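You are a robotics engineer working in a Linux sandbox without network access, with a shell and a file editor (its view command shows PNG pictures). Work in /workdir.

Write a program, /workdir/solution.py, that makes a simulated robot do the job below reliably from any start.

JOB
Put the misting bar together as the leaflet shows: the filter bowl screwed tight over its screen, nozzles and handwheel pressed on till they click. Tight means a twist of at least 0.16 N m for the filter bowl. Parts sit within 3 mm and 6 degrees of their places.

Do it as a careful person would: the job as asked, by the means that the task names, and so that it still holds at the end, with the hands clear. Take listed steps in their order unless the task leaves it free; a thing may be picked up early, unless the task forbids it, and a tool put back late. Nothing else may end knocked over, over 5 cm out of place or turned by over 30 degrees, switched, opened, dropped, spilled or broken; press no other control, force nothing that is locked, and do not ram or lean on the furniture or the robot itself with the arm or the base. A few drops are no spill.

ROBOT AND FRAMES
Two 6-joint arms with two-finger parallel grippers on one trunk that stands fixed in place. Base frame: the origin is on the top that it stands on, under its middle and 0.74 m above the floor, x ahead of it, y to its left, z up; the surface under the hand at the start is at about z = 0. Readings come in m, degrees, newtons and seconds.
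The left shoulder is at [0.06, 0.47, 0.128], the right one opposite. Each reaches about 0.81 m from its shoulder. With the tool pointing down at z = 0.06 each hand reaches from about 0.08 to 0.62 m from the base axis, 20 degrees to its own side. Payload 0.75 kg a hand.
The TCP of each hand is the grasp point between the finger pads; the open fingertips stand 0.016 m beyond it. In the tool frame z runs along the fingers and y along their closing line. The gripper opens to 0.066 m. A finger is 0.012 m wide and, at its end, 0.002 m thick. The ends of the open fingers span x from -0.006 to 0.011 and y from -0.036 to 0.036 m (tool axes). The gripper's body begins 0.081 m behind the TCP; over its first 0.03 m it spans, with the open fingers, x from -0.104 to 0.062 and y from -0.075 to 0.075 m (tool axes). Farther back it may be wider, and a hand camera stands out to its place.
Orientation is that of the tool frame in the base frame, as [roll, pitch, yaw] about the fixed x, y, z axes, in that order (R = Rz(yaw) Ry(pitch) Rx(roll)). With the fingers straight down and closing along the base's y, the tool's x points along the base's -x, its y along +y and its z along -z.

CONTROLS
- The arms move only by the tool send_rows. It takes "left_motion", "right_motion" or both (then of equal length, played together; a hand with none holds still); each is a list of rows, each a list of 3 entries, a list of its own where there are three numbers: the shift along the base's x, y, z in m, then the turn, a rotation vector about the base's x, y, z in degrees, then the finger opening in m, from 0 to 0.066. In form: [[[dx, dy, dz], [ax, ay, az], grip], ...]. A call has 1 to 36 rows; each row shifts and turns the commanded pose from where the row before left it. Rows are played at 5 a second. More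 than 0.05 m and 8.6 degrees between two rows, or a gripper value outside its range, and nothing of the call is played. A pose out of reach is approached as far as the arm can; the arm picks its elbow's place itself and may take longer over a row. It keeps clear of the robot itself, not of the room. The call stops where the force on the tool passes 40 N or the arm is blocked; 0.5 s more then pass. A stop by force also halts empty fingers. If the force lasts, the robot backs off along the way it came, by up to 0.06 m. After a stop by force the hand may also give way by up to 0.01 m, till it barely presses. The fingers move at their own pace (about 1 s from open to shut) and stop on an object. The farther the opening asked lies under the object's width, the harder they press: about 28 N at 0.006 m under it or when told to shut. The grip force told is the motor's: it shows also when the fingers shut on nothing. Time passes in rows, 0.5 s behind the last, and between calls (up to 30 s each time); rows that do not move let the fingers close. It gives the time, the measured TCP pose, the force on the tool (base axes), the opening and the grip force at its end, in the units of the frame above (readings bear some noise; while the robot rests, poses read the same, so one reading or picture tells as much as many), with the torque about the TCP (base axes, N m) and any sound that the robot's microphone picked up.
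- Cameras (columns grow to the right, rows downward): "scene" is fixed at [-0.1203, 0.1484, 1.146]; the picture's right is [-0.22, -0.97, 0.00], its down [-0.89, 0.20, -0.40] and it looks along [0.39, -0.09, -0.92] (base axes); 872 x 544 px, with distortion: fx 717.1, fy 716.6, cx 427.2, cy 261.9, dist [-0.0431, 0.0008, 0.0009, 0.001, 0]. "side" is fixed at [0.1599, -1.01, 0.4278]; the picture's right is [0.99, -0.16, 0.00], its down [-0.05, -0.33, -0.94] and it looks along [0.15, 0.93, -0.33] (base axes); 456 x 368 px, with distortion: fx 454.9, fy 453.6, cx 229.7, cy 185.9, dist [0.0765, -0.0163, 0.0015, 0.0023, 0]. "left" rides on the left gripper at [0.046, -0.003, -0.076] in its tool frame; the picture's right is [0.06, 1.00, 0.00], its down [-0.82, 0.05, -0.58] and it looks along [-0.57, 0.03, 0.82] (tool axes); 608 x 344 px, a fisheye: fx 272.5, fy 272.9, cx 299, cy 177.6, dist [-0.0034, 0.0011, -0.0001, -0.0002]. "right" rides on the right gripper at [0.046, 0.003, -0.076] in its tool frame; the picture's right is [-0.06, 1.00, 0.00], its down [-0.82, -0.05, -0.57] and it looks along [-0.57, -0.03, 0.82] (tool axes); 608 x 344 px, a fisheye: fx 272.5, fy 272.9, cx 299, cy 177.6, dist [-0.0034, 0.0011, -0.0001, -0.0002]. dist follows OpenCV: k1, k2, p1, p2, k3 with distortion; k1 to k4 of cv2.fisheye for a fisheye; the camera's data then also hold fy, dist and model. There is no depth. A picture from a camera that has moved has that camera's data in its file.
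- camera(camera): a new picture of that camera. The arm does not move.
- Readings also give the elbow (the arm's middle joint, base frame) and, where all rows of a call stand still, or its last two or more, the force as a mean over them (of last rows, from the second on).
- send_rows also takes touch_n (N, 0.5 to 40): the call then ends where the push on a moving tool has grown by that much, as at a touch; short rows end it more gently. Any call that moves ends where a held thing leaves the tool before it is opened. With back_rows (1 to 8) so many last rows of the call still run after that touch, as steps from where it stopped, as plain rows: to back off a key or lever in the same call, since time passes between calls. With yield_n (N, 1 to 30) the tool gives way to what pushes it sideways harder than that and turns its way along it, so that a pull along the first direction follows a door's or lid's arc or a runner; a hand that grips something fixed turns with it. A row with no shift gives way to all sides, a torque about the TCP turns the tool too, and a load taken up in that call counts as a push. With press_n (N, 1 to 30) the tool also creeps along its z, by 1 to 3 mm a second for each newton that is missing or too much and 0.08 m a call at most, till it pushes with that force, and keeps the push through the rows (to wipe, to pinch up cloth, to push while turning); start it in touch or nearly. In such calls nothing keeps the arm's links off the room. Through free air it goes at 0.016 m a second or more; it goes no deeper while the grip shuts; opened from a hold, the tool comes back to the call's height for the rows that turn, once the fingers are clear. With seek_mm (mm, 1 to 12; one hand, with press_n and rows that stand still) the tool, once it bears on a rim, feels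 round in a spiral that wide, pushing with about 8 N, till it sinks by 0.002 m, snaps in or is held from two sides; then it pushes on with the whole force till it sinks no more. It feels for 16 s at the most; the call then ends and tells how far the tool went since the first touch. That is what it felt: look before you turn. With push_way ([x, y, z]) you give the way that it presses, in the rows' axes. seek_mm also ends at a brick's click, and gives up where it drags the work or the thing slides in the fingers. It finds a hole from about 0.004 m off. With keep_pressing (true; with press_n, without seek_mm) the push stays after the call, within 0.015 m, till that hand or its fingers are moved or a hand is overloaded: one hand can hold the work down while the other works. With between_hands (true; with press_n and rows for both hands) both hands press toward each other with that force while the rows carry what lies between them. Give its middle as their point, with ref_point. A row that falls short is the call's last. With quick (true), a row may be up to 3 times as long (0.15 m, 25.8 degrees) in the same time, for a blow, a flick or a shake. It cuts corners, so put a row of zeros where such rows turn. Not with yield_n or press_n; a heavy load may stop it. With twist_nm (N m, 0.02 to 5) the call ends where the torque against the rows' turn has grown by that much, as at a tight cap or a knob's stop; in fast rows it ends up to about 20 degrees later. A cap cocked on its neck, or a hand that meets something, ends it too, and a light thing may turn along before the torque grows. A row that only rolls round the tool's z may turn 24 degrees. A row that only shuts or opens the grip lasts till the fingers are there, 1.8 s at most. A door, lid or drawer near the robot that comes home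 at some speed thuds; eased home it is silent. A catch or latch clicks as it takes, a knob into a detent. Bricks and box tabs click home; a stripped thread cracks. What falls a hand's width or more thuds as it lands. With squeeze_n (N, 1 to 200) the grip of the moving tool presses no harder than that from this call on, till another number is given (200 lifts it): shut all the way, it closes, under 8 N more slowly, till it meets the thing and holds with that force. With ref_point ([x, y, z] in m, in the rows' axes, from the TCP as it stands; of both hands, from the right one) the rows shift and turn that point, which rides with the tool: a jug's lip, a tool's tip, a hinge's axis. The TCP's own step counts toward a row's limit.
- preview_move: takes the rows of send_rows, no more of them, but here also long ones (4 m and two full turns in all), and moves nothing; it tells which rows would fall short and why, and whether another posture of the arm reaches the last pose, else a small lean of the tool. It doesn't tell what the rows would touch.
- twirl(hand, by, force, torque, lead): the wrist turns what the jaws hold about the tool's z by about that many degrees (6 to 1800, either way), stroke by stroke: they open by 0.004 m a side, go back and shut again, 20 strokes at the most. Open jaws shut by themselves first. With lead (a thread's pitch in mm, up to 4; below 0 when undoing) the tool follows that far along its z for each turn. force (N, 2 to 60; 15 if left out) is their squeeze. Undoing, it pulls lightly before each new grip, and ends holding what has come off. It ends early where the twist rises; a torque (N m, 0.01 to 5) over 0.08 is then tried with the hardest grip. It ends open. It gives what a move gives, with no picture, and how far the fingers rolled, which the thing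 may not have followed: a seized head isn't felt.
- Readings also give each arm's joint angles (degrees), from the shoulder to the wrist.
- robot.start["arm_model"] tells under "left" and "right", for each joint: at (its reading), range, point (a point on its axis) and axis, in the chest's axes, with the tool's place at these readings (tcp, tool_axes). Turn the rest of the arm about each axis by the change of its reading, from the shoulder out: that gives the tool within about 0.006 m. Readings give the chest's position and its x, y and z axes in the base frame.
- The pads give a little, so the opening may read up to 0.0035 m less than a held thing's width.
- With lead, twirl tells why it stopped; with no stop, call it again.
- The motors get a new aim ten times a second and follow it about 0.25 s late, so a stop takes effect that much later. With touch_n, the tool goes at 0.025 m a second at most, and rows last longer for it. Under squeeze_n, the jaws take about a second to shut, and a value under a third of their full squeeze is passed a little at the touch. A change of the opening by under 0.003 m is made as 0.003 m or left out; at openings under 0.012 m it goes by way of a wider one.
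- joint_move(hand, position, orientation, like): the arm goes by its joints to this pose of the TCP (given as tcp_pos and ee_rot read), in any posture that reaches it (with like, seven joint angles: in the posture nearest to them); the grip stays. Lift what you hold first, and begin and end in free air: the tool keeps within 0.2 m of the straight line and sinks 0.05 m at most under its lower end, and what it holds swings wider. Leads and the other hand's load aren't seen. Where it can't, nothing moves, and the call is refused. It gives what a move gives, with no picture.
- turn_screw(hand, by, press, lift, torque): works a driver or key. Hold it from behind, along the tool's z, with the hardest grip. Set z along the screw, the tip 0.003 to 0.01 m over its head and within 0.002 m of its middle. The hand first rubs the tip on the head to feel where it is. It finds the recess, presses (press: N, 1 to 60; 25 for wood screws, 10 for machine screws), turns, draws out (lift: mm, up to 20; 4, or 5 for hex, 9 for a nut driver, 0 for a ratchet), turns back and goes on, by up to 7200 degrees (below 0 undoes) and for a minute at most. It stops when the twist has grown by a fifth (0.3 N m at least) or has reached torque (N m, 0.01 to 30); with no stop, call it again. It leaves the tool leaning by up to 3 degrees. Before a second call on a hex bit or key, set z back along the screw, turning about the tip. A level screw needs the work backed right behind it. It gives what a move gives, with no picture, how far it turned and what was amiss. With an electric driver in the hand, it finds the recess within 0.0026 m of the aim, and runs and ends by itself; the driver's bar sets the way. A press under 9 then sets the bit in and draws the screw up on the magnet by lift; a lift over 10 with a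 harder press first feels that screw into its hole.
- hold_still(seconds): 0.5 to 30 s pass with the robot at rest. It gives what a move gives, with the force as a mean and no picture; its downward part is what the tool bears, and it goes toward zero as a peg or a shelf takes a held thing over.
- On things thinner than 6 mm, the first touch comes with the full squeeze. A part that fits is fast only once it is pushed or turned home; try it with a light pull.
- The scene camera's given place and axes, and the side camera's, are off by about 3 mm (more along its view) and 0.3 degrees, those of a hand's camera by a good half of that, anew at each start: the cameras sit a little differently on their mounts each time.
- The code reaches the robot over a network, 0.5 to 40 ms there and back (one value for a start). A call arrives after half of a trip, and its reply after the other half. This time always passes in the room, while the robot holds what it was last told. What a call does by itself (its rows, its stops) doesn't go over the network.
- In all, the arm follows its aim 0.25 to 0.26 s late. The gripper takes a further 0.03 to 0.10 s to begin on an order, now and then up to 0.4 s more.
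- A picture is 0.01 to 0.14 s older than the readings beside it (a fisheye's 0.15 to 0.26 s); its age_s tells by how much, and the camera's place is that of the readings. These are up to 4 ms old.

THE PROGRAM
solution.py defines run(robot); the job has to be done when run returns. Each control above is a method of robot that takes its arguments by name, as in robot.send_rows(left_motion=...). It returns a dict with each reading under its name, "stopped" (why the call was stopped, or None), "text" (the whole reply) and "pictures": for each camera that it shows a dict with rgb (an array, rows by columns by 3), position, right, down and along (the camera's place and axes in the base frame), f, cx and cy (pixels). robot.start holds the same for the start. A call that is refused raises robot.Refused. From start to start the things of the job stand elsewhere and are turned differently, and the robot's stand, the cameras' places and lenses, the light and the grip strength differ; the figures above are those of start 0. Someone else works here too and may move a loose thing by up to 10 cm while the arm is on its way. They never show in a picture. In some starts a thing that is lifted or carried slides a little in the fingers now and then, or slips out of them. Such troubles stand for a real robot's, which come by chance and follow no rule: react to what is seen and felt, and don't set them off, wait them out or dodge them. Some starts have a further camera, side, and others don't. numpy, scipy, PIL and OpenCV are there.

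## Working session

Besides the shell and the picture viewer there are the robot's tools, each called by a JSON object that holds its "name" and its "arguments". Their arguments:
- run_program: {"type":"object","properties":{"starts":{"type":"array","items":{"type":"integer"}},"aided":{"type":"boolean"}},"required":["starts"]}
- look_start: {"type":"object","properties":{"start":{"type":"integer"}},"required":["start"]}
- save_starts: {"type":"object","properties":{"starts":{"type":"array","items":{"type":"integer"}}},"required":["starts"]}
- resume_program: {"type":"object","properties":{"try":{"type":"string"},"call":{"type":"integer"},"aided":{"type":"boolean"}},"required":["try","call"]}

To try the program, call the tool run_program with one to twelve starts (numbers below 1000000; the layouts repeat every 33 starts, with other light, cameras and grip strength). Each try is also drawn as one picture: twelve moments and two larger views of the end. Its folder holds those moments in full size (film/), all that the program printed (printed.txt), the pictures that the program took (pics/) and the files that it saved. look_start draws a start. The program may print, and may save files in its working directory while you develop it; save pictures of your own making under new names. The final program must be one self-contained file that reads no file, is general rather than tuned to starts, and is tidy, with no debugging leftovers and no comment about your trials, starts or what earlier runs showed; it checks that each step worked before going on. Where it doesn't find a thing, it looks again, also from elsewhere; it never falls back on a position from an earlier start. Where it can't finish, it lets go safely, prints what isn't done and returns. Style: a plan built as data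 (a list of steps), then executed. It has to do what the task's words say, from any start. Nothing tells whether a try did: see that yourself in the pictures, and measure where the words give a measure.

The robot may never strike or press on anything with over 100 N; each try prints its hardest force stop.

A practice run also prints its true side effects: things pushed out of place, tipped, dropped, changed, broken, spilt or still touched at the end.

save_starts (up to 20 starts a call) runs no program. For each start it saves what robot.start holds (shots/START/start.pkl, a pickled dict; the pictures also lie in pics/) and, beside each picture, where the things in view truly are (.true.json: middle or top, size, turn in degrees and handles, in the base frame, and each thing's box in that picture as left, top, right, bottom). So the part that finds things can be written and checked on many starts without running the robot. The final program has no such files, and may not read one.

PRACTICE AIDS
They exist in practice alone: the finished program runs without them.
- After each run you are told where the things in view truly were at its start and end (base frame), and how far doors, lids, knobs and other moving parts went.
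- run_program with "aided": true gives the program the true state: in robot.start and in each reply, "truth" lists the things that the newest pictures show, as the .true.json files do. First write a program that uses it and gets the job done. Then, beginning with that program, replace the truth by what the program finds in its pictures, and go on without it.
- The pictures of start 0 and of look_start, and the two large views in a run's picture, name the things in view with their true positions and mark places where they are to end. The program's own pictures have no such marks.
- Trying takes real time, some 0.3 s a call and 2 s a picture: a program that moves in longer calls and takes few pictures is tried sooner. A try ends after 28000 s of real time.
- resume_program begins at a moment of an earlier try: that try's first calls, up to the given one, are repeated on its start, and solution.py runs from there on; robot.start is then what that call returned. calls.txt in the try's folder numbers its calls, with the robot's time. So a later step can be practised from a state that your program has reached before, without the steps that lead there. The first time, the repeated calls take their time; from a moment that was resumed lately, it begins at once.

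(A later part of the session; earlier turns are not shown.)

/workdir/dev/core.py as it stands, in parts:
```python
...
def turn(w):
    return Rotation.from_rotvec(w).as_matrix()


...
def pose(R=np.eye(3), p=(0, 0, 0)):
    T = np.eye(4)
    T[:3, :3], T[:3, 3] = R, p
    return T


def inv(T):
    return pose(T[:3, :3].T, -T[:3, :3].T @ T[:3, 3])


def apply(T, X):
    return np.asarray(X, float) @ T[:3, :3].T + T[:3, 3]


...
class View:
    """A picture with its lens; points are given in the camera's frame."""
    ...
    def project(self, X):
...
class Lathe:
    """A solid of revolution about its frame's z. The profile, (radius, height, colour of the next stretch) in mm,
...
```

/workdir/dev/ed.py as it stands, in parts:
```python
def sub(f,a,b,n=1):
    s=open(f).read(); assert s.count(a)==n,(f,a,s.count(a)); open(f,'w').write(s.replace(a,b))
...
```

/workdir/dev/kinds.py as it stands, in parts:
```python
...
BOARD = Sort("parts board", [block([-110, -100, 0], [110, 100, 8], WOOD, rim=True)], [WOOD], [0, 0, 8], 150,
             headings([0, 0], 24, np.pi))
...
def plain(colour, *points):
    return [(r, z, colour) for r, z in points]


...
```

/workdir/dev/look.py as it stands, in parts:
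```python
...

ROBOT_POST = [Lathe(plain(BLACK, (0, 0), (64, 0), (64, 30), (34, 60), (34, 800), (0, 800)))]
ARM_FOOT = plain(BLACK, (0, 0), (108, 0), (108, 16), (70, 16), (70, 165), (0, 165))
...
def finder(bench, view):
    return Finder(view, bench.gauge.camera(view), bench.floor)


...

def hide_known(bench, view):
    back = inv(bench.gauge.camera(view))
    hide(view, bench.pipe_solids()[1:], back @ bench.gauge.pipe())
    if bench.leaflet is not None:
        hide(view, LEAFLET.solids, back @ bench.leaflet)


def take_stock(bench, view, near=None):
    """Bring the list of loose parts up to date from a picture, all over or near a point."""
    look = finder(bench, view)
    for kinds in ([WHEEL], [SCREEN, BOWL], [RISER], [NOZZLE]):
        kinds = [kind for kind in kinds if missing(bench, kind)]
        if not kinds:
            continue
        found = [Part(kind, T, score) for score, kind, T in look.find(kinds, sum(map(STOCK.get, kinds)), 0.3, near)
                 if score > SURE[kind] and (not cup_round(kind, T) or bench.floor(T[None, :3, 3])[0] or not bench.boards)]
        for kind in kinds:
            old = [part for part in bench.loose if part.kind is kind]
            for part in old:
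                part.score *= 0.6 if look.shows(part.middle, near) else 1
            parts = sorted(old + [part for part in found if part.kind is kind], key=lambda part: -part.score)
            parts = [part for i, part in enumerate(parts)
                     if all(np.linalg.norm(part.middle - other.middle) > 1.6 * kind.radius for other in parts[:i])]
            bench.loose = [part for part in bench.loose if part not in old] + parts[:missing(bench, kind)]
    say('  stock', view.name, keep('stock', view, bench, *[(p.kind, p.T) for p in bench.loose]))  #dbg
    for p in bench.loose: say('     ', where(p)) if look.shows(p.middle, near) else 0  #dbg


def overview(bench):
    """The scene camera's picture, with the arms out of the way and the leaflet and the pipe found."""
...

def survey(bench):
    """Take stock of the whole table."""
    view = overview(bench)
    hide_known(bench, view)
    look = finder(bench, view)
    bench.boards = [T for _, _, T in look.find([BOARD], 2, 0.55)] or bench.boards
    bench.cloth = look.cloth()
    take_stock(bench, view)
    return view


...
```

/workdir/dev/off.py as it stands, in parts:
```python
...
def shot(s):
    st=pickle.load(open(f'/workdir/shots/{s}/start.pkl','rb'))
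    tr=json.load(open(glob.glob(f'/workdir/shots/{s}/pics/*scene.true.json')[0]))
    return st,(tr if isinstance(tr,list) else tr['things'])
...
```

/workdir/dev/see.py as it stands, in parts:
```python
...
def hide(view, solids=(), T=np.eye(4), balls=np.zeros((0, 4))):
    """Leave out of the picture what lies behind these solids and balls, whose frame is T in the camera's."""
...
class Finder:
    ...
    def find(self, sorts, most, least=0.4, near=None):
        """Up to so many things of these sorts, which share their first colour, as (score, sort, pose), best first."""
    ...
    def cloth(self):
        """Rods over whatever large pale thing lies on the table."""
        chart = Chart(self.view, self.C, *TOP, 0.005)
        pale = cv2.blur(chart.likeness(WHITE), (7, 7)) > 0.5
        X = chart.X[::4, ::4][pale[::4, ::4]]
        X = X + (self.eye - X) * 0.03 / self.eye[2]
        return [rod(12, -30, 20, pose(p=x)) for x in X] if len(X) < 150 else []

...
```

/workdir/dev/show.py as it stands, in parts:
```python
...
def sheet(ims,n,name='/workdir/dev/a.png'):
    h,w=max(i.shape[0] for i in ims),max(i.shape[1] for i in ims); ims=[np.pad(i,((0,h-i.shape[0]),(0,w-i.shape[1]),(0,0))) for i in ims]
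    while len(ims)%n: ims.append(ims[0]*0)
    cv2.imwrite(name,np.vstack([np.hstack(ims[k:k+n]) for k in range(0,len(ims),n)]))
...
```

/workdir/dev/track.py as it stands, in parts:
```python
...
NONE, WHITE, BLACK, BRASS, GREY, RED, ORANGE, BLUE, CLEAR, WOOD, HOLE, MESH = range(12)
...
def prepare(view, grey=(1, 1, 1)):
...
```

```bash
cd /workdir/dev; cat t_marks.py t_side.py off.py t_plan.py t_plan2.py
```

```text
from show import *
from marks import *
def mk(d):
    p=dict(d['pic']); p['rgb']=cv2.imdecode(p['rgb'],1); v=prepare(View(p),d['grey']); v.name=d['name']
    hide_fingers(v,fingers(d['opening'][v.name],inv(d['mount']))); return v
def inhand(d): return d['mount']@inv(d['cam'])@d['things'][0][1]
def marks_of(d): return Marks(mk(d),d['mount'],K[d['things'][0][0]],inhand(d))
if __name__=='__main__':
  for r in sys.argv[1:]:
    L=logof(r); line=r[4:]
    for i,d in enumerate(L):
        if d['tag']=='ref': M=marks_of(d); line+='\n %d %s n%d:'%(i,d['things'][0][0][-6:],len(M.points))
        if d['tag']=='held':
            t0=time.time(); a,b,T=M.follow(mk(d)); z=M.z*[57.3,1e3,1e3]
            line+=' %.2f/%.2f'%(a,b)+(' #%d[%.0f° %.1f %.1f]'%(i,*z) if b-a>.03 else '')
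    print(line,time.time()-t0)
from show import *
import re
rows=[]
for r in sorted(glob.glob('/workdir/runs/%s*'%sys.argv[1])):
    L=pickle.load(open(r+'/log.pkl','rb')); txt=open(r+'/out.txt').read()
    for i,d in enumerate(L):
        if d['tag']!='ref' or sys.argv[2] not in d['things'][0][0]: continue
        line=[l for l in txt.split('\n') if l.endswith('#%d'%i)][0]; sc=float(line.split()[2]); g=np.array(re.search(r'\[(.*)\]',line).group(1).split(),float)
        seg=txt[txt.index('#%d\n'%i):]; seg=re.split('STEP|seat |lift |set down',seg)[0]
        P=re.findall(r'push (\S+) h (\S+) side \[\s*(\S+)\s+(\S+)\s*\] \[\s*(\S+)\s+(\S+)\s+(\S+)\s*\]',seg)
        if not P: continue
        P=np.array(P,float); e=L[i+1]; tool=e['cam']@inv(e['mount']); T=inv(tool)@e['things'][0][1]; G=inv(T)
        lat=np.cross([0,1,0],T[:3,2]); w=(tool[:3,:3]@lat)[:2]; y=tool[:2,1]
        foot=pose(p=PAD)@nudge(g/np.repeat([57.3,1000],3))@pose(p=-PAD); dl=(T[:3,3]-apply(inv(foot),T[:3,3]))@lat*1000
        h0=P[np.argmax(P[:,6]>3),1]
        rows.append((np.degrees(np.arctan2(-G[2,0],-G[2,2])),r[-7:],i,sc,g[1],dl,h0,P[-1,1],P[-1,6],P[-1,2:4]@w,P[-1,4:6]@w,P[-1,2:4]@y,'snap' in seg))
for x in sorted(rows): print('sl%4.0f %s #%3d sc %.2f rot %5.1f lat %4.1f | h0 %4.1f end %4.1f F%3.0f side %4.1f Fs %4.1f y %4.1f %s'%x)
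from job import *
import job, log, json, glob, sys
def shot(s):
    st=pickle.load(open(f'/workdir/shots/{s}/start.pkl','rb'))
    tr=json.load(open(glob.glob(f'/workdir/shots/{s}/pics/*scene.true.json')[0]))
    return st,(tr if isinstance(tr,list) else tr['things'])
class Fake:
    class Refused(Exception): pass
    def __init__(s,st): s.start=st
    def camera(s,camera): return s.start
def bench_of(s):
    st,tr=shot(s); b=Bench(Fake(st)); park=b.park; b.park=lambda a:None
    survey(b); return b,tr
def slant_of(G): return np.degrees(np.arctan2(-G[2,0],-G[2,2]))
from off import *
out={}
for s in map(int,sys.argv[2:]):
    t0=time.time()
    try: b,tr=bench_of(s)
    except Exception: print(s,traceback.format_exc()[-300:]); continue
    t1=time.time(); line='%2d leaf %d boards %d cloth %d |'%(s,b.leaflet is not None,len(b.boards),len(b.cloth))
    for k in KINDS:
        T=[t for t in tr if k.name in t['name']]; P=[p for p in b.loose if p.kind is k]
        bad=[p for p in P if min([np.linalg.norm(p.middle-t['centre']) for t in T]+[9])>.015]
        line+=' %s %d/%d%s'%(k.name[-5:],len(P)-len(bad),len(T),' BAD%s'%[(p.middle.round(2).tolist(),round(p.score,2)) for p in bad] if bad else '')
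    print(line,'%.0fs'%(t1-t0),flush=True)
    out[s]=dict(x=b.gauge.x,guess=b.gauge.pipe_guess,leaflet=b.leaflet,boards=b.boards,cloth=b.cloth,loose=[(p.kind.name,p.T) for p in b.loose])
pickle.dump(out,open(sys.argv[1],'wb'))
from off import *
W={**pickle.load(open('w0.pkl','rb')),**pickle.load(open('w1.pkl','rb'))}
K={k.name:k for k in KINDS}
def world(s):
    st,tr=shot(s); b=Bench(Fake(st)); w=W[s]
    b.gauge.x=w['x']; b.gauge.pipe_guess=w['guess']; b.leaflet=w['leaflet']; b.boards=w['boards']; b.cloth=w['cloth']; b.loose=[Part(K[n],T) for n,T in w['loose']]
    return b
if __name__=='__main__':
  for s in map(int,sys.argv[1:]):
    if s not in W: continue
    b=world(s); line='%2d'%s; t0=time.time()
    for seat in [WHEEL_SEAT,SCREEN_SEAT,THREAD]+RISER_SEATS+NOZZLE_SEATS:
        P=[p for p in b.loose if p.kind is seat.kind]
        if P:
            p=P[0]
            try:
                g=best_grasp(b,p,seat); c=rate_seating(b,g.arm,seat,g.grip,g.G).min()
                line+=' %s%s%d:%.1f%s'%(seat.kind.name.split()[-1][0],g.arm.name[0].upper(),round(slant_of(g.G)) if not g.grip.by_ends else 999,g.cost-min(c,DETOUR),'+%.1f'%c if c<DETOUR else '+DET')
            except Trouble: line+=' %s:NONE%s'%(seat.kind.name.split()[-1][0],p.middle.round(2))
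            b.loose.remove(p)
            if cup_round(p.kind,p.T): b.cups.append(rod(13,0,16,p.T))
        b.fitted[seat]=Part(seat.kind,seat.T)
    print(line,'%.0fs'%(time.time()-t0),flush=True)
```

```bash
cd /workdir/dev && cat track.py kin.py
```

```text
from core import *

NONE, WHITE, BLACK, BRASS, GREY, RED, ORANGE, BLUE, CLEAR, WOOD, HOLE, MESH = range(12)
PALETTE = np.array([[150, 146, 140], [235, 235, 235], [62, 62, 62], [230, 185, 50], [170, 170, 170], [230, 55, 50],
                    [240, 130, 50], [65, 125, 230], [160, 170, 185], [175, 143, 112], [120, 120, 120],
                    [150, 140, 130]], float)
VIVID = (BRASS, RED, ORANGE, BLUE)


def features(rgb):
    """Log brightness, red over green and green over blue."""
    total = (rgb[..., 0] + rgb[..., 1] + rgb[..., 2]) / 3 + 10
    return np.stack([np.log(total), (rgb[..., 0] - rgb[..., 1]) / total, (rgb[..., 1] - rgb[..., 2]) / total], -1)


def prepare(view, grey=(1, 1, 1)):
    view.img = view.img / np.float32(grey)
    view.feat = features(cv2.GaussianBlur(view.img, (0, 0), 0.6))
    view.free = np.zeros((view.h, view.w), np.float32)
    view.free[3:-3, 3:-3] = 1
    if view.fisheye:
        v, u = np.mgrid[:view.h, :view.w]
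        view.free[np.hypot(u - view.c[0], v - view.c[1]) > 0.485 * view.w] = 0
    view.slopes = {}
    view.level, view.white = np.percentile(view.feat[..., 0], (60, 98))
    return view


def slopes(view, blur):
    if blur not in view.slopes:
        soft = cv2.GaussianBlur(view.feat, (0, 0), blur) * (blur * 2.5 / 8)
        view.slopes[blur] = [cv2.Sobel(soft, -1, *d) * view.free[..., None] for d in ((1, 0), (0, 1))]
    return view.slopes[blur]


class Outline:
    """The visible edges of some solids at the pose T (in the camera's frame), with the change of colour across each."""

    def __init__(self, view, solids, T, up=UP, others=(), pitch=4.0, step=None):
        R, eye = T[:3, :3], inv(T)[:3, 3]
        step = step or max(1.2 * MM, pitch * np.linalg.norm(eye) / view.f[0])
        P, D = map(np.vstack, zip(*[s.edges(eye, step) for s in solids]))
        index = np.flatnonzero(sample(view.free, view.project(apply(T, P))) > 0.9)
        P, D = P[index], D[index]
        scene = list(solids) + list(others)
        seen = cast(scene, eye, unit(P - eye))[0] > np.linalg.norm(P - eye, axis=1) - MM
        P, D, index = P[seen], D[seen], index[seen]
        uv = view.project(apply(T, P))
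        normal = unit(view.project(apply(T, P + D * 1e-4)) - uv)[:, ::-1] * [1, -1]
        sides = np.concatenate([uv - normal, uv + normal])
        _, colour, facing, _ = cast(scene, eye, view.rays(sides) @ R)
        shade = np.where(colour == NONE, 1, 0.68 + 0.32 * np.maximum(facing @ up, 0))
        before, after = np.split(features(PALETTE[colour] * shade[:, None]), 2)
        colours = colour.reshape(2, -1)
        change = after - before
        vivid = np.isin(colours, VIVID).any(0)
        change[vivid & (colours[0] != colours[1]) & (colours != BLACK).all(0), 0] *= 0.2
        change[vivid & (colours[0] == colours[1])] *= 0.7
        size = np.linalg.norm(change, axis=1)
        keep = size > 0.15
        self.view, self.P, self.normal, self.index = view, P[keep], normal[keep], index[keep]
        self.change, self.size, self.colours = unit(change[keep]), size[keep], colours[:, keep]

    def pixels(self, T):
        """Where the edges lie in the picture, and how that changes with T @ nudge(v)."""
        X = apply(T, self.P)
        uv = self.view.project(X)
        shift = np.stack([self.view.project(X + a * 1e-5) - uv for a in T[:3, :3].T], -1) / 1e-5
        return uv, np.concatenate([np.cross(self.P[:, None], shift), shift], -1)

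    def support(self, uv, blur):
        """Mean agreement with the picture for each of many placings uv of the edges."""
        gx, gy = slopes(self.view, blur)
        a = (self.change * self.normal[:, :1]).astype(np.float32)
        b = (self.change * self.normal[:, 1:]).astype(np.float32)
        step = np.einsum("hnc,nc->hn", sample(gx, uv), a) + np.einsum("hnc,nc->hn", sample(gy, uv), b)
        return np.tanh(step / (0.6 * self.size).astype(np.float32)) @ np.sqrt(self.size) / np.sqrt(self.size).sum()

    def measure(self, uv, reach):
        """How far along its normal each edge truly lies, and how plainly it shows there."""
        s = np.arange(-reach - 2, reach + 2.01, 0.5)
        line = uv[:, None] + s[:, None] * self.normal[:, None]
        side = self.normal[:, None, ::-1] * [1, -1]
        feat = sample(self.view.feat, line - side) + sample(self.view.feat, line + side)
        raw = sample(self.view.img, line - side) + sample(self.view.img, line) + sample(self.view.img, line + side)
        plain = np.tanh(np.einsum("nsc,nc->ns", feat[:, 6:] - feat[:, :-6], self.change) / self.size[:, None])
        sharp = np.linalg.norm(raw[:, 5:-1] + raw[:, 4:-2] - raw[:, 2:-4] - raw[:, 1:-5], axis=2)
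        peak = (sharp[:, 1:-1] >= sharp[:, :-2]) & (sharp[:, 1:-1] > sharp[:, 2:])
        plain = plain[:, 1:-1] * peak * (sample(self.view.free, line[:, 4:-4]) > 0.9)
        best = (plain * np.exp(-0.5 * (s[4:-4] / reach) ** 2)).argmax(1)
        n = np.arange(len(uv))
        a, b, c = (sharp[n, best + k] for k in range(3))
        fine = np.clip(0.25 * (a - c) / np.minimum(a - 2 * b + c, -1e-6), -0.25, 0.25)
        return s[4:-4][best] + fine, np.clip(plain[n, best] * 1.6 - 0.2, 0, 1)


class Fit:
    """A pose fitted to a picture: T, what the picture tells of it (info, pull) and the share of edges that agree."""

    def __init__(self, T, info=np.zeros((6, 6)), pull=np.zeros(6), score=0.0, count=0):
        self.T, self.info, self.pull, self.score, self.count = T, info, pull, score, count


def refine(view, solids, T, prior, cov, reaches=(5, 3, 2, 2), **how):
    stiff = np.linalg.inv(cov)
    for k, reach in enumerate(reaches):
        if k in (0, 2):
            edges = Outline(view, solids, T, **how)
            if len(edges.P) < 12:
                return Fit(T)
        uv, J = edges.pixels(T)
        off, plain = edges.measure(uv, reach)
        A = np.einsum("ni,nij->nj", edges.normal, J)
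        trust = plain * np.minimum(edges.size * 2, 1) * min(1, 80 / len(off)) / 0.5 ** 2
        v = np.zeros(6)
        for width in (reach * 0.6, reach * 0.4, reach * 0.3):
            w = trust / (1 + ((off - A @ v) / width) ** 2) ** 2
            info, pull = A.T @ (A * w[:, None]), A.T @ (w * off)
            v = np.linalg.solve(info + stiff, pull - stiff @ gap(prior, T))
        T = T @ nudge(v)
    agree = plain * np.exp(-0.5 * (off - A @ v) ** 2)
    return Fit(T, info, pull - info @ v, agree @ edges.size / edges.size.sum(), len(off))


def locate(view, solids, prior, cov, tries=3, draws=2500, **how):
    """The best fit of the solids near the prior pose, whose doubt is cov."""
    edges = Outline(view, solids, prior, pitch=6.0, **how)
    if len(edges.P) < 12:
        return Fit(prior)
    uv, J = edges.pixels(prior)
    J = J.reshape(-1, 6) @ np.linalg.cholesky(cov)
    spread = np.sqrt((J ** 2).sum() / len(uv))
    rng = np.random.default_rng(0)
    starts = [np.zeros(6)]
    if spread > 2.5:
        def rate(Z, blur):
            return edges.support(uv + (Z @ J.T).reshape(len(Z), -1, 2), blur) - 0.003 * (Z ** 2).sum(1)

        blurs = [b for b in (6, 3, 1.5) if b < spread * 0.7]
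        Z = rng.standard_normal((draws, 6)) * 1.3
        order, starts = np.argsort(-rate(Z, blurs[0])), []
        moved = J.T @ J / len(uv)
        for z in Z[order[:300]]:
            if len(starts) < tries and all((z - s) @ moved @ (z - s) > (2.5 * blurs[0]) ** 2 for s in starts):
                starts.append(z)
        for blur in np.repeat(blurs, 2):
            wobble = np.linalg.cholesky(np.linalg.inv(moved * 3 / blur ** 2 + np.eye(6) * 2))
            for i, z in enumerate(starts):
                Z = z + rng.standard_normal((150, 6)) @ wobble.T
                starts[i] = Z[np.argsort(-rate(Z, blur))[:6]].mean(0)
    fits = [refine(view, solids, prior @ nudge(np.linalg.cholesky(cov) @ z), prior, cov, **how) for z in starts]
    stiff = np.linalg.inv(cov)
    return max(fits, key=lambda f: f.score - 0.003 * gap(prior, f.T) @ stiff @ gap(prior, f.T))


def doubt_about(centre, angle, shift, axes=np.eye(3)):
    """Covariance of a pose that may be turned (degrees) about a point and shifted (m), along some axes; the point and
    the axes are given in its own frame."""
    G = block_diag(axes, axes)
    G[3:, :3] = np.cross(np.eye(3), centre) @ axes
    return G @ np.diag(np.r_[np.radians(angle) * np.ones(3), shift * np.ones(3)] ** 2) @ G.T
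from core import *


def spin(axis, angle):
    return Rotation.from_rotvec(np.multiply.outer(angle, axis)).as_matrix()


def wrap(angle):
    return (angle + np.pi) % (2 * np.pi) - np.pi


class Chain:
    """The kinematics of one arm; joint angles are in radians, one row a posture."""

    def __init__(self, start, name):
        model = start["arm_model"][name]
        point = np.array(model["point"])
        upper = point[3] - point[1]
        self.sense = np.sign(model["axis"][0][2])
        self.shoulder = point[1] + np.round(start["chest position"], 3)
        self.upper, self.fore = np.linalg.norm(upper), np.linalg.norm(point[5] - point[3])
        self.hand = np.linalg.norm(model["tcp"] - point[5])
        heading = self.sense * np.radians(model["at"][0])
        self.crook = np.arctan2(upper[:2] @ [np.cos(heading), np.sin(heading)], upper[2]) - np.radians(model["at"][1])
        self.limits = np.radians(np.delete(model["range"], 2, 0))

    def forward(self, Q):
        """The joints' points and axes, and the tool's poses."""
        Q = np.atleast_2d(Q)
        roll, pitch = UP * self.sense, np.array([0.0, 1, 0])
        links = [(roll, 0 * UP), (pitch, self.upper * np.array([np.sin(self.crook), 0, np.cos(self.crook)])),
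                 (pitch, self.fore * UP), (roll, 0 * UP), (pitch, 0 * UP), (roll, self.hand * UP)]
        R, p = np.tile(np.eye(3), (len(Q), 1, 1)), np.tile(self.shoulder, (len(Q), 1))
        points, axes = [], []
        for angle, (axis, link) in zip(Q.T, links):
            points.append(p)
            axes.append(R @ axis)
            R = R @ spin(axis, angle)
            p = p + R @ link
        T = np.tile(np.eye(4), (len(Q), 1, 1))
        T[:, :3, :3], T[:, :3, 3] = R, p
        return np.stack(points, 1), np.stack(axes, 1), T

    def tool(self, q):
        return self.forward(q)[2][0]

    def jacobian(self, q):
        """Turn and shift of the tool (base axes) for each joint."""
        points, axes, T = (x[0] for x in self.forward(q))
        return np.c_[axes, np.cross(axes, T[:3, 3] - points)].T

    def inverse(self, T):
        """Postures for these tool poses, elbow up and wrist bent down, and the least room any joint has left."""
        T = np.reshape(T, (-1, 4, 4))
        w = T[:, :3, 3] - self.hand * T[:, :3, 2] - self.shoulder
        heading, far = np.arctan2(w[:, 1], w[:, 0]), np.linalg.norm(w, axis=1)
        bend = np.arccos(np.clip((far ** 2 - self.upper ** 2 - self.fore ** 2) / (2 * self.upper * self.fore), -1, 1))
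        lean = np.arccos(w[:, 2] / far) - np.arctan2(self.fore * np.sin(bend), self.upper + self.fore * np.cos(bend))
        W = (spin(UP, heading) @ spin([0, 1, 0], lean + bend)).transpose(0, 2, 1) @ T[:, :3, :3]
        Q = np.stack([self.sense * heading, lean - self.crook, bend + self.crook,
                      self.sense * np.arctan2(W[:, 1, 2], W[:, 0, 2]), np.arccos(np.clip(W[:, 2, 2], -1, 1)),
                      self.sense * np.arctan2(W[:, 2, 1], -W[:, 2, 0])], 1)
        return Q, self.room(Q)

    def room(self, Q):
        """How far (radians) postures keep from the joints' ends, a straight elbow and a straight wrist."""
        lo = np.maximum(self.limits[:, 0], [-9, -9, self.crook + 0.12, -9, 0.15, -9])
        return np.minimum(Q - lo, self.limits[:, 1] - Q).min(-1)

    def weight(self, Q):
        """Roughly the torque of gravity on each joint (N m)."""
        points, axes, T = self.forward(Q)
        masses = [(1, 0.8, (points[:, 1] + points[:, 2]) / 2), (2, 0.55, 0.4 * points[:, 2] + 0.6 * points[:, 4]),
                  (5, 0.7, points[:, 4] + T[:, :3, :3] @ [-0.02, 0, 0.09])]
        return sum((np.arange(6) <= last) * (np.cross(centre[:, None] - points, -9.81 * mass * UP) * axes).sum(2)
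                   for last, mass, centre in masses)

    def read(self, reply, name):
        """The posture that best fits all of a reply's readings."""
        q = np.radians(np.delete(reply[name + "_joint angles"], 2))
        T, R = self.tool(q), Rotation.from_euler("xyz", reply[name + "_ee_rot"], degrees=True).as_matrix()
        miss = np.r_[rotvec(R @ T[:3, :3].T), reply[name + "_tcp_pos"] - T[:3, 3]]
        J, w = self.jacobian(q), np.repeat([1 / 0.001, 1 / 0.0001], 3) ** 2
        return q + np.linalg.solve(J.T * w @ J + np.eye(6) / 0.0008 ** 2, J.T @ (w * miss))
```

```bash
cd /workdir/dev && export OMP_NUM_THREADS=1 OPENBLAS_NUM_THREADS=1 && cat > t_post.py <<'E'
from off import *
from show import sheet
import look
POST=[Lathe(plain(BLACK,(0,0),(64,0),(64,30),(0,30))),Lathe(plain(BLACK,(0,0),(36,0),(36,600),(75,620),(75,830),(0,830)),pose(turn([0,np.radians(float(sys.argv[1])),0])))]
ims=[]
for s in map(int,sys.argv[2:]):
    st,tr=shot(s); v=View(st['pictures']['scene']); v=prepare(v)
    hide(v,POST,inv(v.given)); im=v.rgb[:,:,::-1].astype(float); im[v.free==0]=im[v.free==0]*.7+np.array([80,0,80])*.6
    u=v.project(apply(inv(v.given),np.array([[0,0,0.]])))[0].astype(int)
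    im=np.pad(im,((300,300),(300,300),(0,0)))[u[1]+300-200:u[1]+300+200,u[0]+300-190:u[0]+300+190]
    im=np.ascontiguousarray(im.clip(0,255).astype('uint8')); cv2.putText(im,'%d %s'%(s,v.given[:3,3].round(2)),(4,18),0,.5,(0,255,255),1); ims.append(im)
sheet(ims,4)
E
python3 t_post.py -14 0 1 2 3 5 7 9 12 16 20 25 30
```

```text
(no output)
```

View /workdir/dev/a.png

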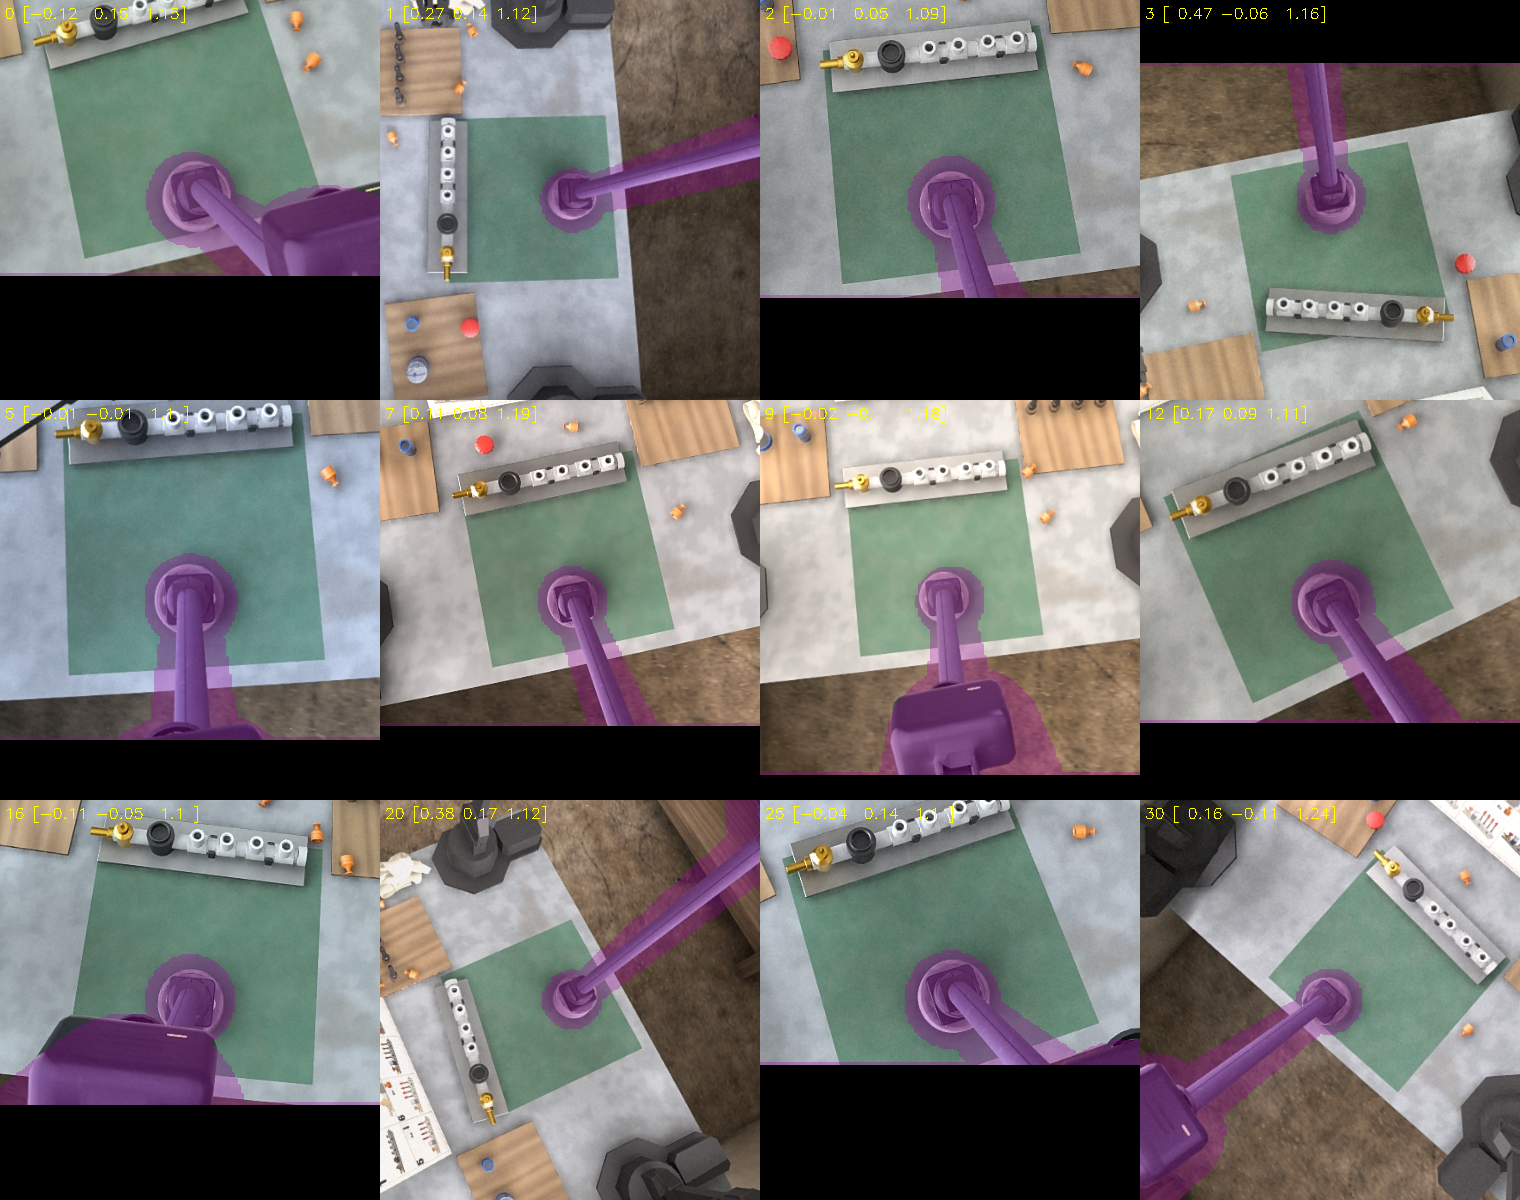

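```bash
cd /workdir/dev && cp -r *.py old/ && python3 - <<'E'
from ed import *
sub('look.py',"ROBOT_POST = [Lathe(plain(BLACK, (0, 0), (64, 0), (64, 30), (34, 60), (34, 800), (0, 800)))]",
"""ROBOT_POST = [Lathe(plain(BLACK, (0, 0), (64, 0), (64, 30), (0, 30))),
              Lathe(plain(BLACK, (0, 0), (32, 0), (32, 600), (75, 620), (75, 830), (0, 830)), pose(turn([0, -0.245, 0])))]""")
sub('look.py',"or not bench.boards)]","or len(bench.boards) < 2)]")
sub('look.py',"""def survey(bench):
    \"\"\"Take stock of the whole table.\"\"\"
    view = overview(bench)
    hide_known(bench, view)
    look = finder(bench, view)
    bench.boards = [T for _, _, T in look.find([BOARD], 2, 0.55)] or bench.boards
    bench.cloth = look.cloth()
""","""def find_boards(bench, view):
    \"\"\"Note the boards that a picture shows, and keep those that it does not.\"\"\"
    found = [T for _, _, T in finder(bench, view).find([BOARD], 2, 0.55)]
    others = [T for T in bench.boards if all(np.linalg.norm((T - new)[:3, 3]) > 0.15 for new in found)]
    bench.boards = (found + others)[:2]


def survey(bench):
    \"\"\"Take stock of the whole table.\"\"\"
    view = overview(bench)
    hide_known(bench, view)
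    find_boards(bench, view)
    bench.cloth = finder(bench, view).cloth()
""")
sub('look.py',"""        hide_known(bench, view)
        take_stock(bench, view, view.point)
""","""        hide_known(bench, view)
        if len(bench.boards) < 2:
            find_boards(bench, view)
        take_stock(bench, view, view.point)
""")
E
cat ed.py; grep -n "STEP push riser 1" ../runs/022_start52/out.txt | head; awk '/STEP push riser 1 into its socket 0/,/STEP push riser 1 into its socket 2/' ../runs/022_start52/out.txt | grep -v "^ *[0-9]* *\(nozzle\| riser\) \[" | cut -c1-170 | head -90
```

```text
def sub(f,a,b,n=1):
    s=open(f).read(); assert s.count(a)==n,(f,a,s.count(a)); open(f,'w').write(s.replace(a,b))
def swap(f,a,b,new):
    s=open(f).read(); i=s.index(a); j=len(s) if b is None else s.index(b,i); open(f,'w').write(s[:i]+new+s[j:])
149: 490 STEP push riser 1 into its socket 0 (real 522 s)
188: 600 STEP push riser 1 into its socket 1 (real 632 s)
212: 657 STEP push riser 1 into its socket 2 (real 685 s)
237: 715 STEP push riser 1 into its socket 3 (real 741 s)
262: 768 STEP push riser 1 into its socket 4 (real 789 s)
286: 825 STEP push riser 1 into its socket 5 (real 847 s)
310: 880 STEP push riser 1 into its socket 6 (real 902 s)
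 490 STEP push riser 1 into its socket 0 (real 522 s)
 499   stock right #53
 499   grasp riser [ 436.  -391.4   53.1] tilt 0 head -54 sc 0.84 right 0.39 slant 0 29.6
 510     pre riser [ 435.1 -391.4   53.3] tilt 0 head -164 sc 0.84 0.8 [-0.98 -0.02  0.24] #54
 515     at grasp miss [ 0.01  0.42 -0.16] F [ 0.45 -0.06  1.03] open 30.0 0.0
 517     shut miss [ 0.04 -0.25 -0.54] F [0.28 0.12 0.79] open 10.6 29.0
 517     ref 0.53 [ 0.04 -3.96  0.01  1.62 -0.16 -3.75] #55
 519   seating right 0.6
 532     held 213 0.6 0.63 [ 0.09 -0.56  0.47]  #56
 532     pipe right 0.67 196 [-0.05  0.11 -0.06  0.69  0.24 -0.83] #57
 534     lined up miss [ 0.44  0.47 -1.35] F [1.99 4.26 0.34] open 10.6 29.1
 536       push 0 h 23.37 side [ 1.01 -0.65] [-0.2  0.4 10.9] open 10.6
 537       push 7.0 h 23.24 side [ 1.21 -0.45] [ 0.1 -1.9 10.1] open 10.6
 538       push 14.0 h 23.26 side [ 1.26 -0.49] [-0.7 -0.3 13.2] open 10.6
 540       push 21.0 h 16.53 side [ 1.41 -2.19] [ 0.5  0.6 16.3] open 10.6
 541       push 21.0 h 13.5 side [ 1.84 -1.53] [ 1.   0.2 19.9] open 10.6
 542       push 21.0 h 10.72 side [ 1.72 -1.6 ] [ 0.9  1.4 19.6] open 10.6
 543       push 26.0 h 8.73 side [ 1.11 -1.35] [ 0.6  2.3 28.4] open 10.6
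 545       push 26.6 h 7.65 side [ 1.08 -0.84] [-0.3  1.2 26.5] open 10.6
 546       push 29.1 h 7.22 side [ 0.94 -0.88] [ 0.4 -1.3 26.3] open 10.6
 547       push 31.8 h 6.06 side [ 0.83 -0.63] [-0.2  0.4 29.5] open 10.6
 548       push 31.8 h 5.65 side [ 0.74 -0.54] [ 0.   1.3 30.1] open 10.6
 550     held 213 0.33 0.57 [ 0.77  1.49 -4.66] SLID #58
 557     pipe right 0.62 286 [-0.1  -0.01  0.04  0.06 -0.58 -0.17] #59
 557     seat riser 1 0.58 [-0.43 -0.17 -0.   -0.03 -0.15  1.47] #60
 571     pipe left 0.62 299 [-0.06  0.    0.   -0.09  0.4  -0.32] #61
 583       push 0 h 6.96 side [-0.34  0.58] [ 0.9 -3.7  1.1] open 0.0
 585       push 7.0 h 6.84 side [-0.42  0.65] [ 1.7 -0.2  3.2] open 0.0
 586       push 14.0 h 6.84 side [-0.55  0.82] [-0.7  1.2 10.5] open 0.0
 587       push 21.0 h 6.74 side [-0.76  0.63] [ 0.5  0.3 12.2] open 0.0
 589       push 28.0 h 4.38 side [-1.84  2.37] [ 0.1 -0.4 17.1] open 0.0
 590       push 33.0 h 1.81 side [-1.77  2.47] [ 0.1 -1.8 19. ] open 0.0
 591       push 38.0 h -0.26 side [-2.2   2.83] [ 0.  -1.3 21.5] open 0.0
 593       push 43.0 h -0.3 side [-2.26  2.79] [-0.5 -0.5 25.4] open 0.0
 600 TROUBLE riser 1 is not home on its seat
 600 STEP push riser 1 into its socket 1 (real 632 s)
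 606     pipe scene 0.75 354 [ 0.02  0.09  0.04 -0.35  0.16 -0.23] #62
 606   stock scene #63
 618     pipe left 0.79 306 [ 0.02 -0.01  0.02  0.01  0.14  0.03] #64
 618     seat riser 1 0.84 [-0.36  0.21  0.   -0.1  -0.24  1.01] #65
 624     pipe left 0.66 295 [-0.08  0.07 -0.05 -0.06 -0.26 -0.43] #66
 638       push 0 h 2.77 side [-0.18 -0.11] [ 1.8 -3.6  0.7] open 0.8
 639       push 0 h 0.15 side [-0.08 -0.12] [ 1.9 -3.3  2.3] open 0.8
 640       push 0 h 0.12 side [-0.15 -0.18] [ 1.7 -2.3  3.1] open 0.8
 642       push 7.0 h 0.11 side [-0.13 -0.15] [ 0.7 -1.3  8.5] open 0.4
 643       push 14.0 h 0.09 side [-0.04 -0.13] [ 0.2 -2.5 13.6] open 0.4
 644       push 21.0 h 0.09 side [-0.34  0.66] [-0.2 -1.  15. ] open 0.4
 646       push 26.0 h 0.0 side [-0.45  1.76] [ 0.4 -2.2 18. ] open 0.4
 647       push 31.0 h -0.17 side [-0.77  2.42] [-0.1 -1.6 19. ] open 0.4
 648       push 36.0 h -0.46 side [-1.47  3.55] [-0.8 -0.4 21. ] open 0.4
 650       push 41.0 h -0.53 side [-1.49  3.6 ] [ 1.3 -1.9 24.5] open 0.4
 657 TROUBLE riser 1 is not home on its seat
 657 STEP push riser 1 into its socket 2 (real 685 s)
```

```bash
cd /workdir/dev && f() { awk "/STEP $2 0/,/STEP $3/" ../runs/$1/out.txt | grep -v "^ *[0-9]* *\(nozzle\| riser\|screen\|r bowl\|dwheel\) \[" | cut -c1-150; }; f 022_start37 "put the screen into the filter head" "put the bowl"; echo; f 022_start34 "put the screen into the filter head" "put the bowl"
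```

```text
 124 STEP put the screen into the filter head 0 (real 145 s)
 129   stock left #21
 129   grasp screen [344.7 264.2  37.1] tilt 0 head 105 sc 0.85 left 0.12 slant -0 43.0
 140     pre screen [343.5 264.   38.7] tilt 0 head 35 sc 0.85 0.57 [-1.17 -0.24  1.58] #22
 144     at grasp miss [ 0.17  0.2  -1.1 ] F [0.43 0.15 0.92] open 42.9 0.0
 146     shut miss [-1.41  0.55 -3.39] F [-0.18  0.46  0.59] open 24.6 13.2
 146     ref 0.61 [-0.34 -0.28 -0.01  0.61 -0.01 -1.74] #23
 148   seating left 0.06
 154     held 865 0.89 0.9 [ 0.35 -0.06  0.07]  #24
 154     pipe left 0.74 276 [ 0.05 -0.01  0.01  0.31 -0.46  0.37] #25
 156     lined up miss [-0.38 -0.67  1.05] F [ 0.23 -0.25  0.71] open 24.6 13.5
 158       push 0 h 9.56 side [-0.49  0.31] [-1.  -0.4  3.9] open 24.6
 159       push 0 h 8.36 side [-0.48  0.18] [-1.6  1.1  3.7] open 24.6
 160       push 0 h 7.76 side [-0.67  0.19] [0.  1.2 2.9] open 24.6
 161       push 7.0 h 4.66 side [-0.52  0.76] [0.  0.7 3.5] open 24.6
 162       push 7.0 h 1.86 side [-0.92  0.87] [-0.2  0.2  3.4] open 24.6
 164       push 7.0 h 1.86 side [-0.78  0.56] [-1.7  3.2 10.9] open 24.6
 169     pipe left 0.73 484 [ 0.05  0.06 -0.02 -0.08 -0.01  0.1 ] #26
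 169     seat the filter screen 0.75 [ 0.42 -0.8   0.   -0.27 -0.01  3.48] #27
 171     pipe left 0.73 452 [0.03 0.04 0.   0.24 0.12 0.04] #28
 178       push 0 h 6.46 side [ 0.68 -1.03] [0.2 0.1 0.4] open 20.7
 179       push 0 h 3.14 side [ 0.41 -0.73] [ 0.8 -0.4  0.4] open 20.7
 180       push 0 h 0.93 side [ 0.73 -1.38] [0.  0.3 1.4] open 20.7
 181       push 0 h 0.36 side [ 1.55 -1.15] [ 0.1 -1.7  8.4] open 18.3
 186 TROUBLE the filter screen is not home on its seat
 186 STEP put the screen into the filter head 1 (real 208 s)
 191     pipe scene 0.79 274 [ 0.01  0.02 -0.03 -0.81  0.07  0.49] #29
 191   stock scene #30
 202     pipe left 0.74 384 [ 0.11 -0.05  0.06 -0.33 -0.24 -0.14] #31
 202     seat the filter screen 0.83 [ 0.47 -0.43  0.   -0.18 -0.1  -0.12] #32
 207     pipe left 0.72 456 [ 0.07 -0.   -0.    0.27  0.27 -0.  ] #33
 218       push 0 h 4.44 side [ 0.1  -0.29] [ 1.  -0.7  0.6] open 18.0
 219       push 0 h 1.45 side [ 0.4  -0.51] [ 0.5 -0.2  2. ] open 18.0
 220       push 0 h 0.57 side [ 1.12 -0.9 ] [1.5 1.5 5.4] open 18.3
 222       push 5.6 h 0.56 side [ 1.18 -0.88] [-0.2  1.  11.1] open 18.3
 226 TROUBLE the filter screen is not home on its seat
 226 STEP put the screen into the filter head 2 (real 251 s)
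 232     pipe scene 0.8 275 [-0.   -0.   -0.05 -0.4   0.31  0.35] #34
 232   stock scene #35
 244     pipe left 0.73 386 [ 0.02  0.    0.02 -0.9   0.31 -0.34] #36
 244     seat the filter screen 0.83 [-0.   -0.27 -0.   -0.21 -0.12 -0.22] #37
 248     pipe left 0.73 451 [ 0.04 -0.01 -0.02  0.87 -0.12  0.05] #38
 265       push 0 h 5.33 side [-0.21 -0.43] [ 0.8 -0.6  0.7] open 18.0
 266       push 0 h 2.45 side [-0.22  0.07] [-0.6 -0.3  1.1] open 18.0
 267       push 0 h 0.29 side [-0.21  0.25] [-0.1  0.7  3.4] open 18.0
 268       push 0 h 0.31 side [0.03 0.09] [-0.3  1.3 10.8] open 18.0
 273     pipe left 0.74 453 [ 0.02  0.03 -0.02  0.03 -0.04 -0.  ] #39
 273     seat the filter screen 0.74 [ 0.24 -0.91 -0.   -0.21 -0.23  4.15] #40
 277     pipe left 0.75 383 [ 0.02  0.02  0.04 -0.33  0.41 -0.29] #41
 277     seat the filter screen 0.81 [-0.04 -0.22 -0.   -0.2  -0.03 -0.14] #42
 277 STEP put the bowl over the screen 0 (real 296 s)

 160 STEP put the screen into the filter head 0 (real 193 s)
 165   stock left #25
 165   grasp screen [353.6 266.3  36.8] tilt 0 head 154 sc 0.86 left 0.12 slant 0 43.0
 176     pre screen [353.  265.6  38.7] tilt 0 head -129 sc 0.86 0.61 [-0.61 -0.68  1.8 ] #26
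 180     at grasp miss [ 0.42 -0.87 -0.25] F [ 0.38 -0.35  0.95] open 43.2 0.0
 182     shut miss [ 0.12 -0.47 -1.31] F [ 0.56 -0.26  1.58] open 24.8 12.8
 182     ref 0.56 [-0.02 -0.12  0.   -0.02  0.05 -0.51] #27
 184   seating left 0.06
 192     held 845 0.88 0.89 [ 0.21 -0.12  0.3 ]  #28
 192     pipe left 0.77 140 [ 0.05 -0.   -0.01  0.22  0.19  0.34] #29
 194     lined up miss [-0.63  0.51 -0.52] F [0.35 0.25 0.71] open 24.8 13.1
 195       push 0 h 9.45 side [-0.48  0.44] [ 0.1 -0.5  2.1] open 24.8
 197       push 0 h 7.78 side [-0.39  0.41] [-0.8  0.4  2.5] open 24.8
 198       push 0 h 7.06 side [-0.35  0.44] [0.5 0.2 3.8] open 24.8
 199       push 7.0 h 2.96 side [-0.4   0.49] [-0.3  1.1  3.3] open 24.8
 200       push 7.0 h 1.26 side [-0.37  0.28] [-0.4  1.1 11. ] open 24.8
 201       push 7.0 h 1.18 side [ 0.15 -0.56] [-0.2  1.8 12.5] open 24.8
 207     pipe left 0.68 427 [ 0.03  0.01  0.01  0.01 -0.17  0.23] #30
 207     seat the filter screen 0.77 [ 0.21  0.07  0.   -0.32 -0.45  6.3 ] #31
 209     pipe left 0.72 398 [ 0.03  0.01 -0.02  0.14  0.    0.16] #32
 218       push 0 h 8.1 side [0.5  0.14] [ 0.3 -1.3  0.1] open 20.8
 219       push 0 h 4.52 side [0.43 0.31] [ 0.2 -0.2  0.4] open 20.8
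 220       push 0 h 2.53 side [ 1.06 -0.82] [-0.4  0.3  4.6] open 20.8
 221       push 0 h 0.41 side [ 0.99 -0.73] [-0.3  0.5  4.7] open 20.8
 222       push 0 h 0.09 side [ 1.09 -0.92] [-0.6  1.7  4.7] open 20.8
 223       push 6.3 h -0.03 side [ 1.01 -0.96] [-1.1  2.   7.8] open 20.8
 224       push 9.5 h -0.1 side [ 0.89 -0.72] [-0.2  0.3 12.7] open 20.8
 229 TROUBLE the filter screen is not home on its seat
 229 STEP put the screen into the filter head 1 (real 268 s)
 235     pipe scene 0.78 304 [-0.07 -0.04 -0.03  0.17  0.21 -0.59] #33
 235   stock scene #34
 245     pipe left 0.78 348 [ 0.06  0.09  0.14 -0.71  0.33 -0.63] #35
 245     seat the filter screen 0.81 [-0.19  0.39 -0.   -0.16  0.06 -0.87] #36
 250     pipe left 0.77 399 [-0.01  0.02 -0.09  0.56 -0.07  0.17] #37
 257       push 0 h 2.47 side [-0.72  0.47] [ 0.7 -0.5  1.1] open 18.0
 258       push 0 h 0.16 side [-0.29 -0.41] [0.2 0.6 4.8] open 18.0
 259       push 0 h 0.22 side [-0.02 -0.59] [-0.1  1.1 10.2] open 18.0
 264     pipe left 0.76 408 [ 0.01  0.03 -0.05  0.05 -0.12  0.17] #38
 264     seat the filter screen 0.75 [ 0.31 -0.59 -0.   -0.12 -0.24  3.96] #39
 268     pipe left 0.79 373 [ 0.06  0.07  0.11 -0.73  0.61 -0.25] #40
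 268     seat the filter screen 0.83 [-0.22  0.24 -0.   -0.26  0.03 -0.39] #41
 268 STEP put the bowl over the screen 0 (real 302 s)
```

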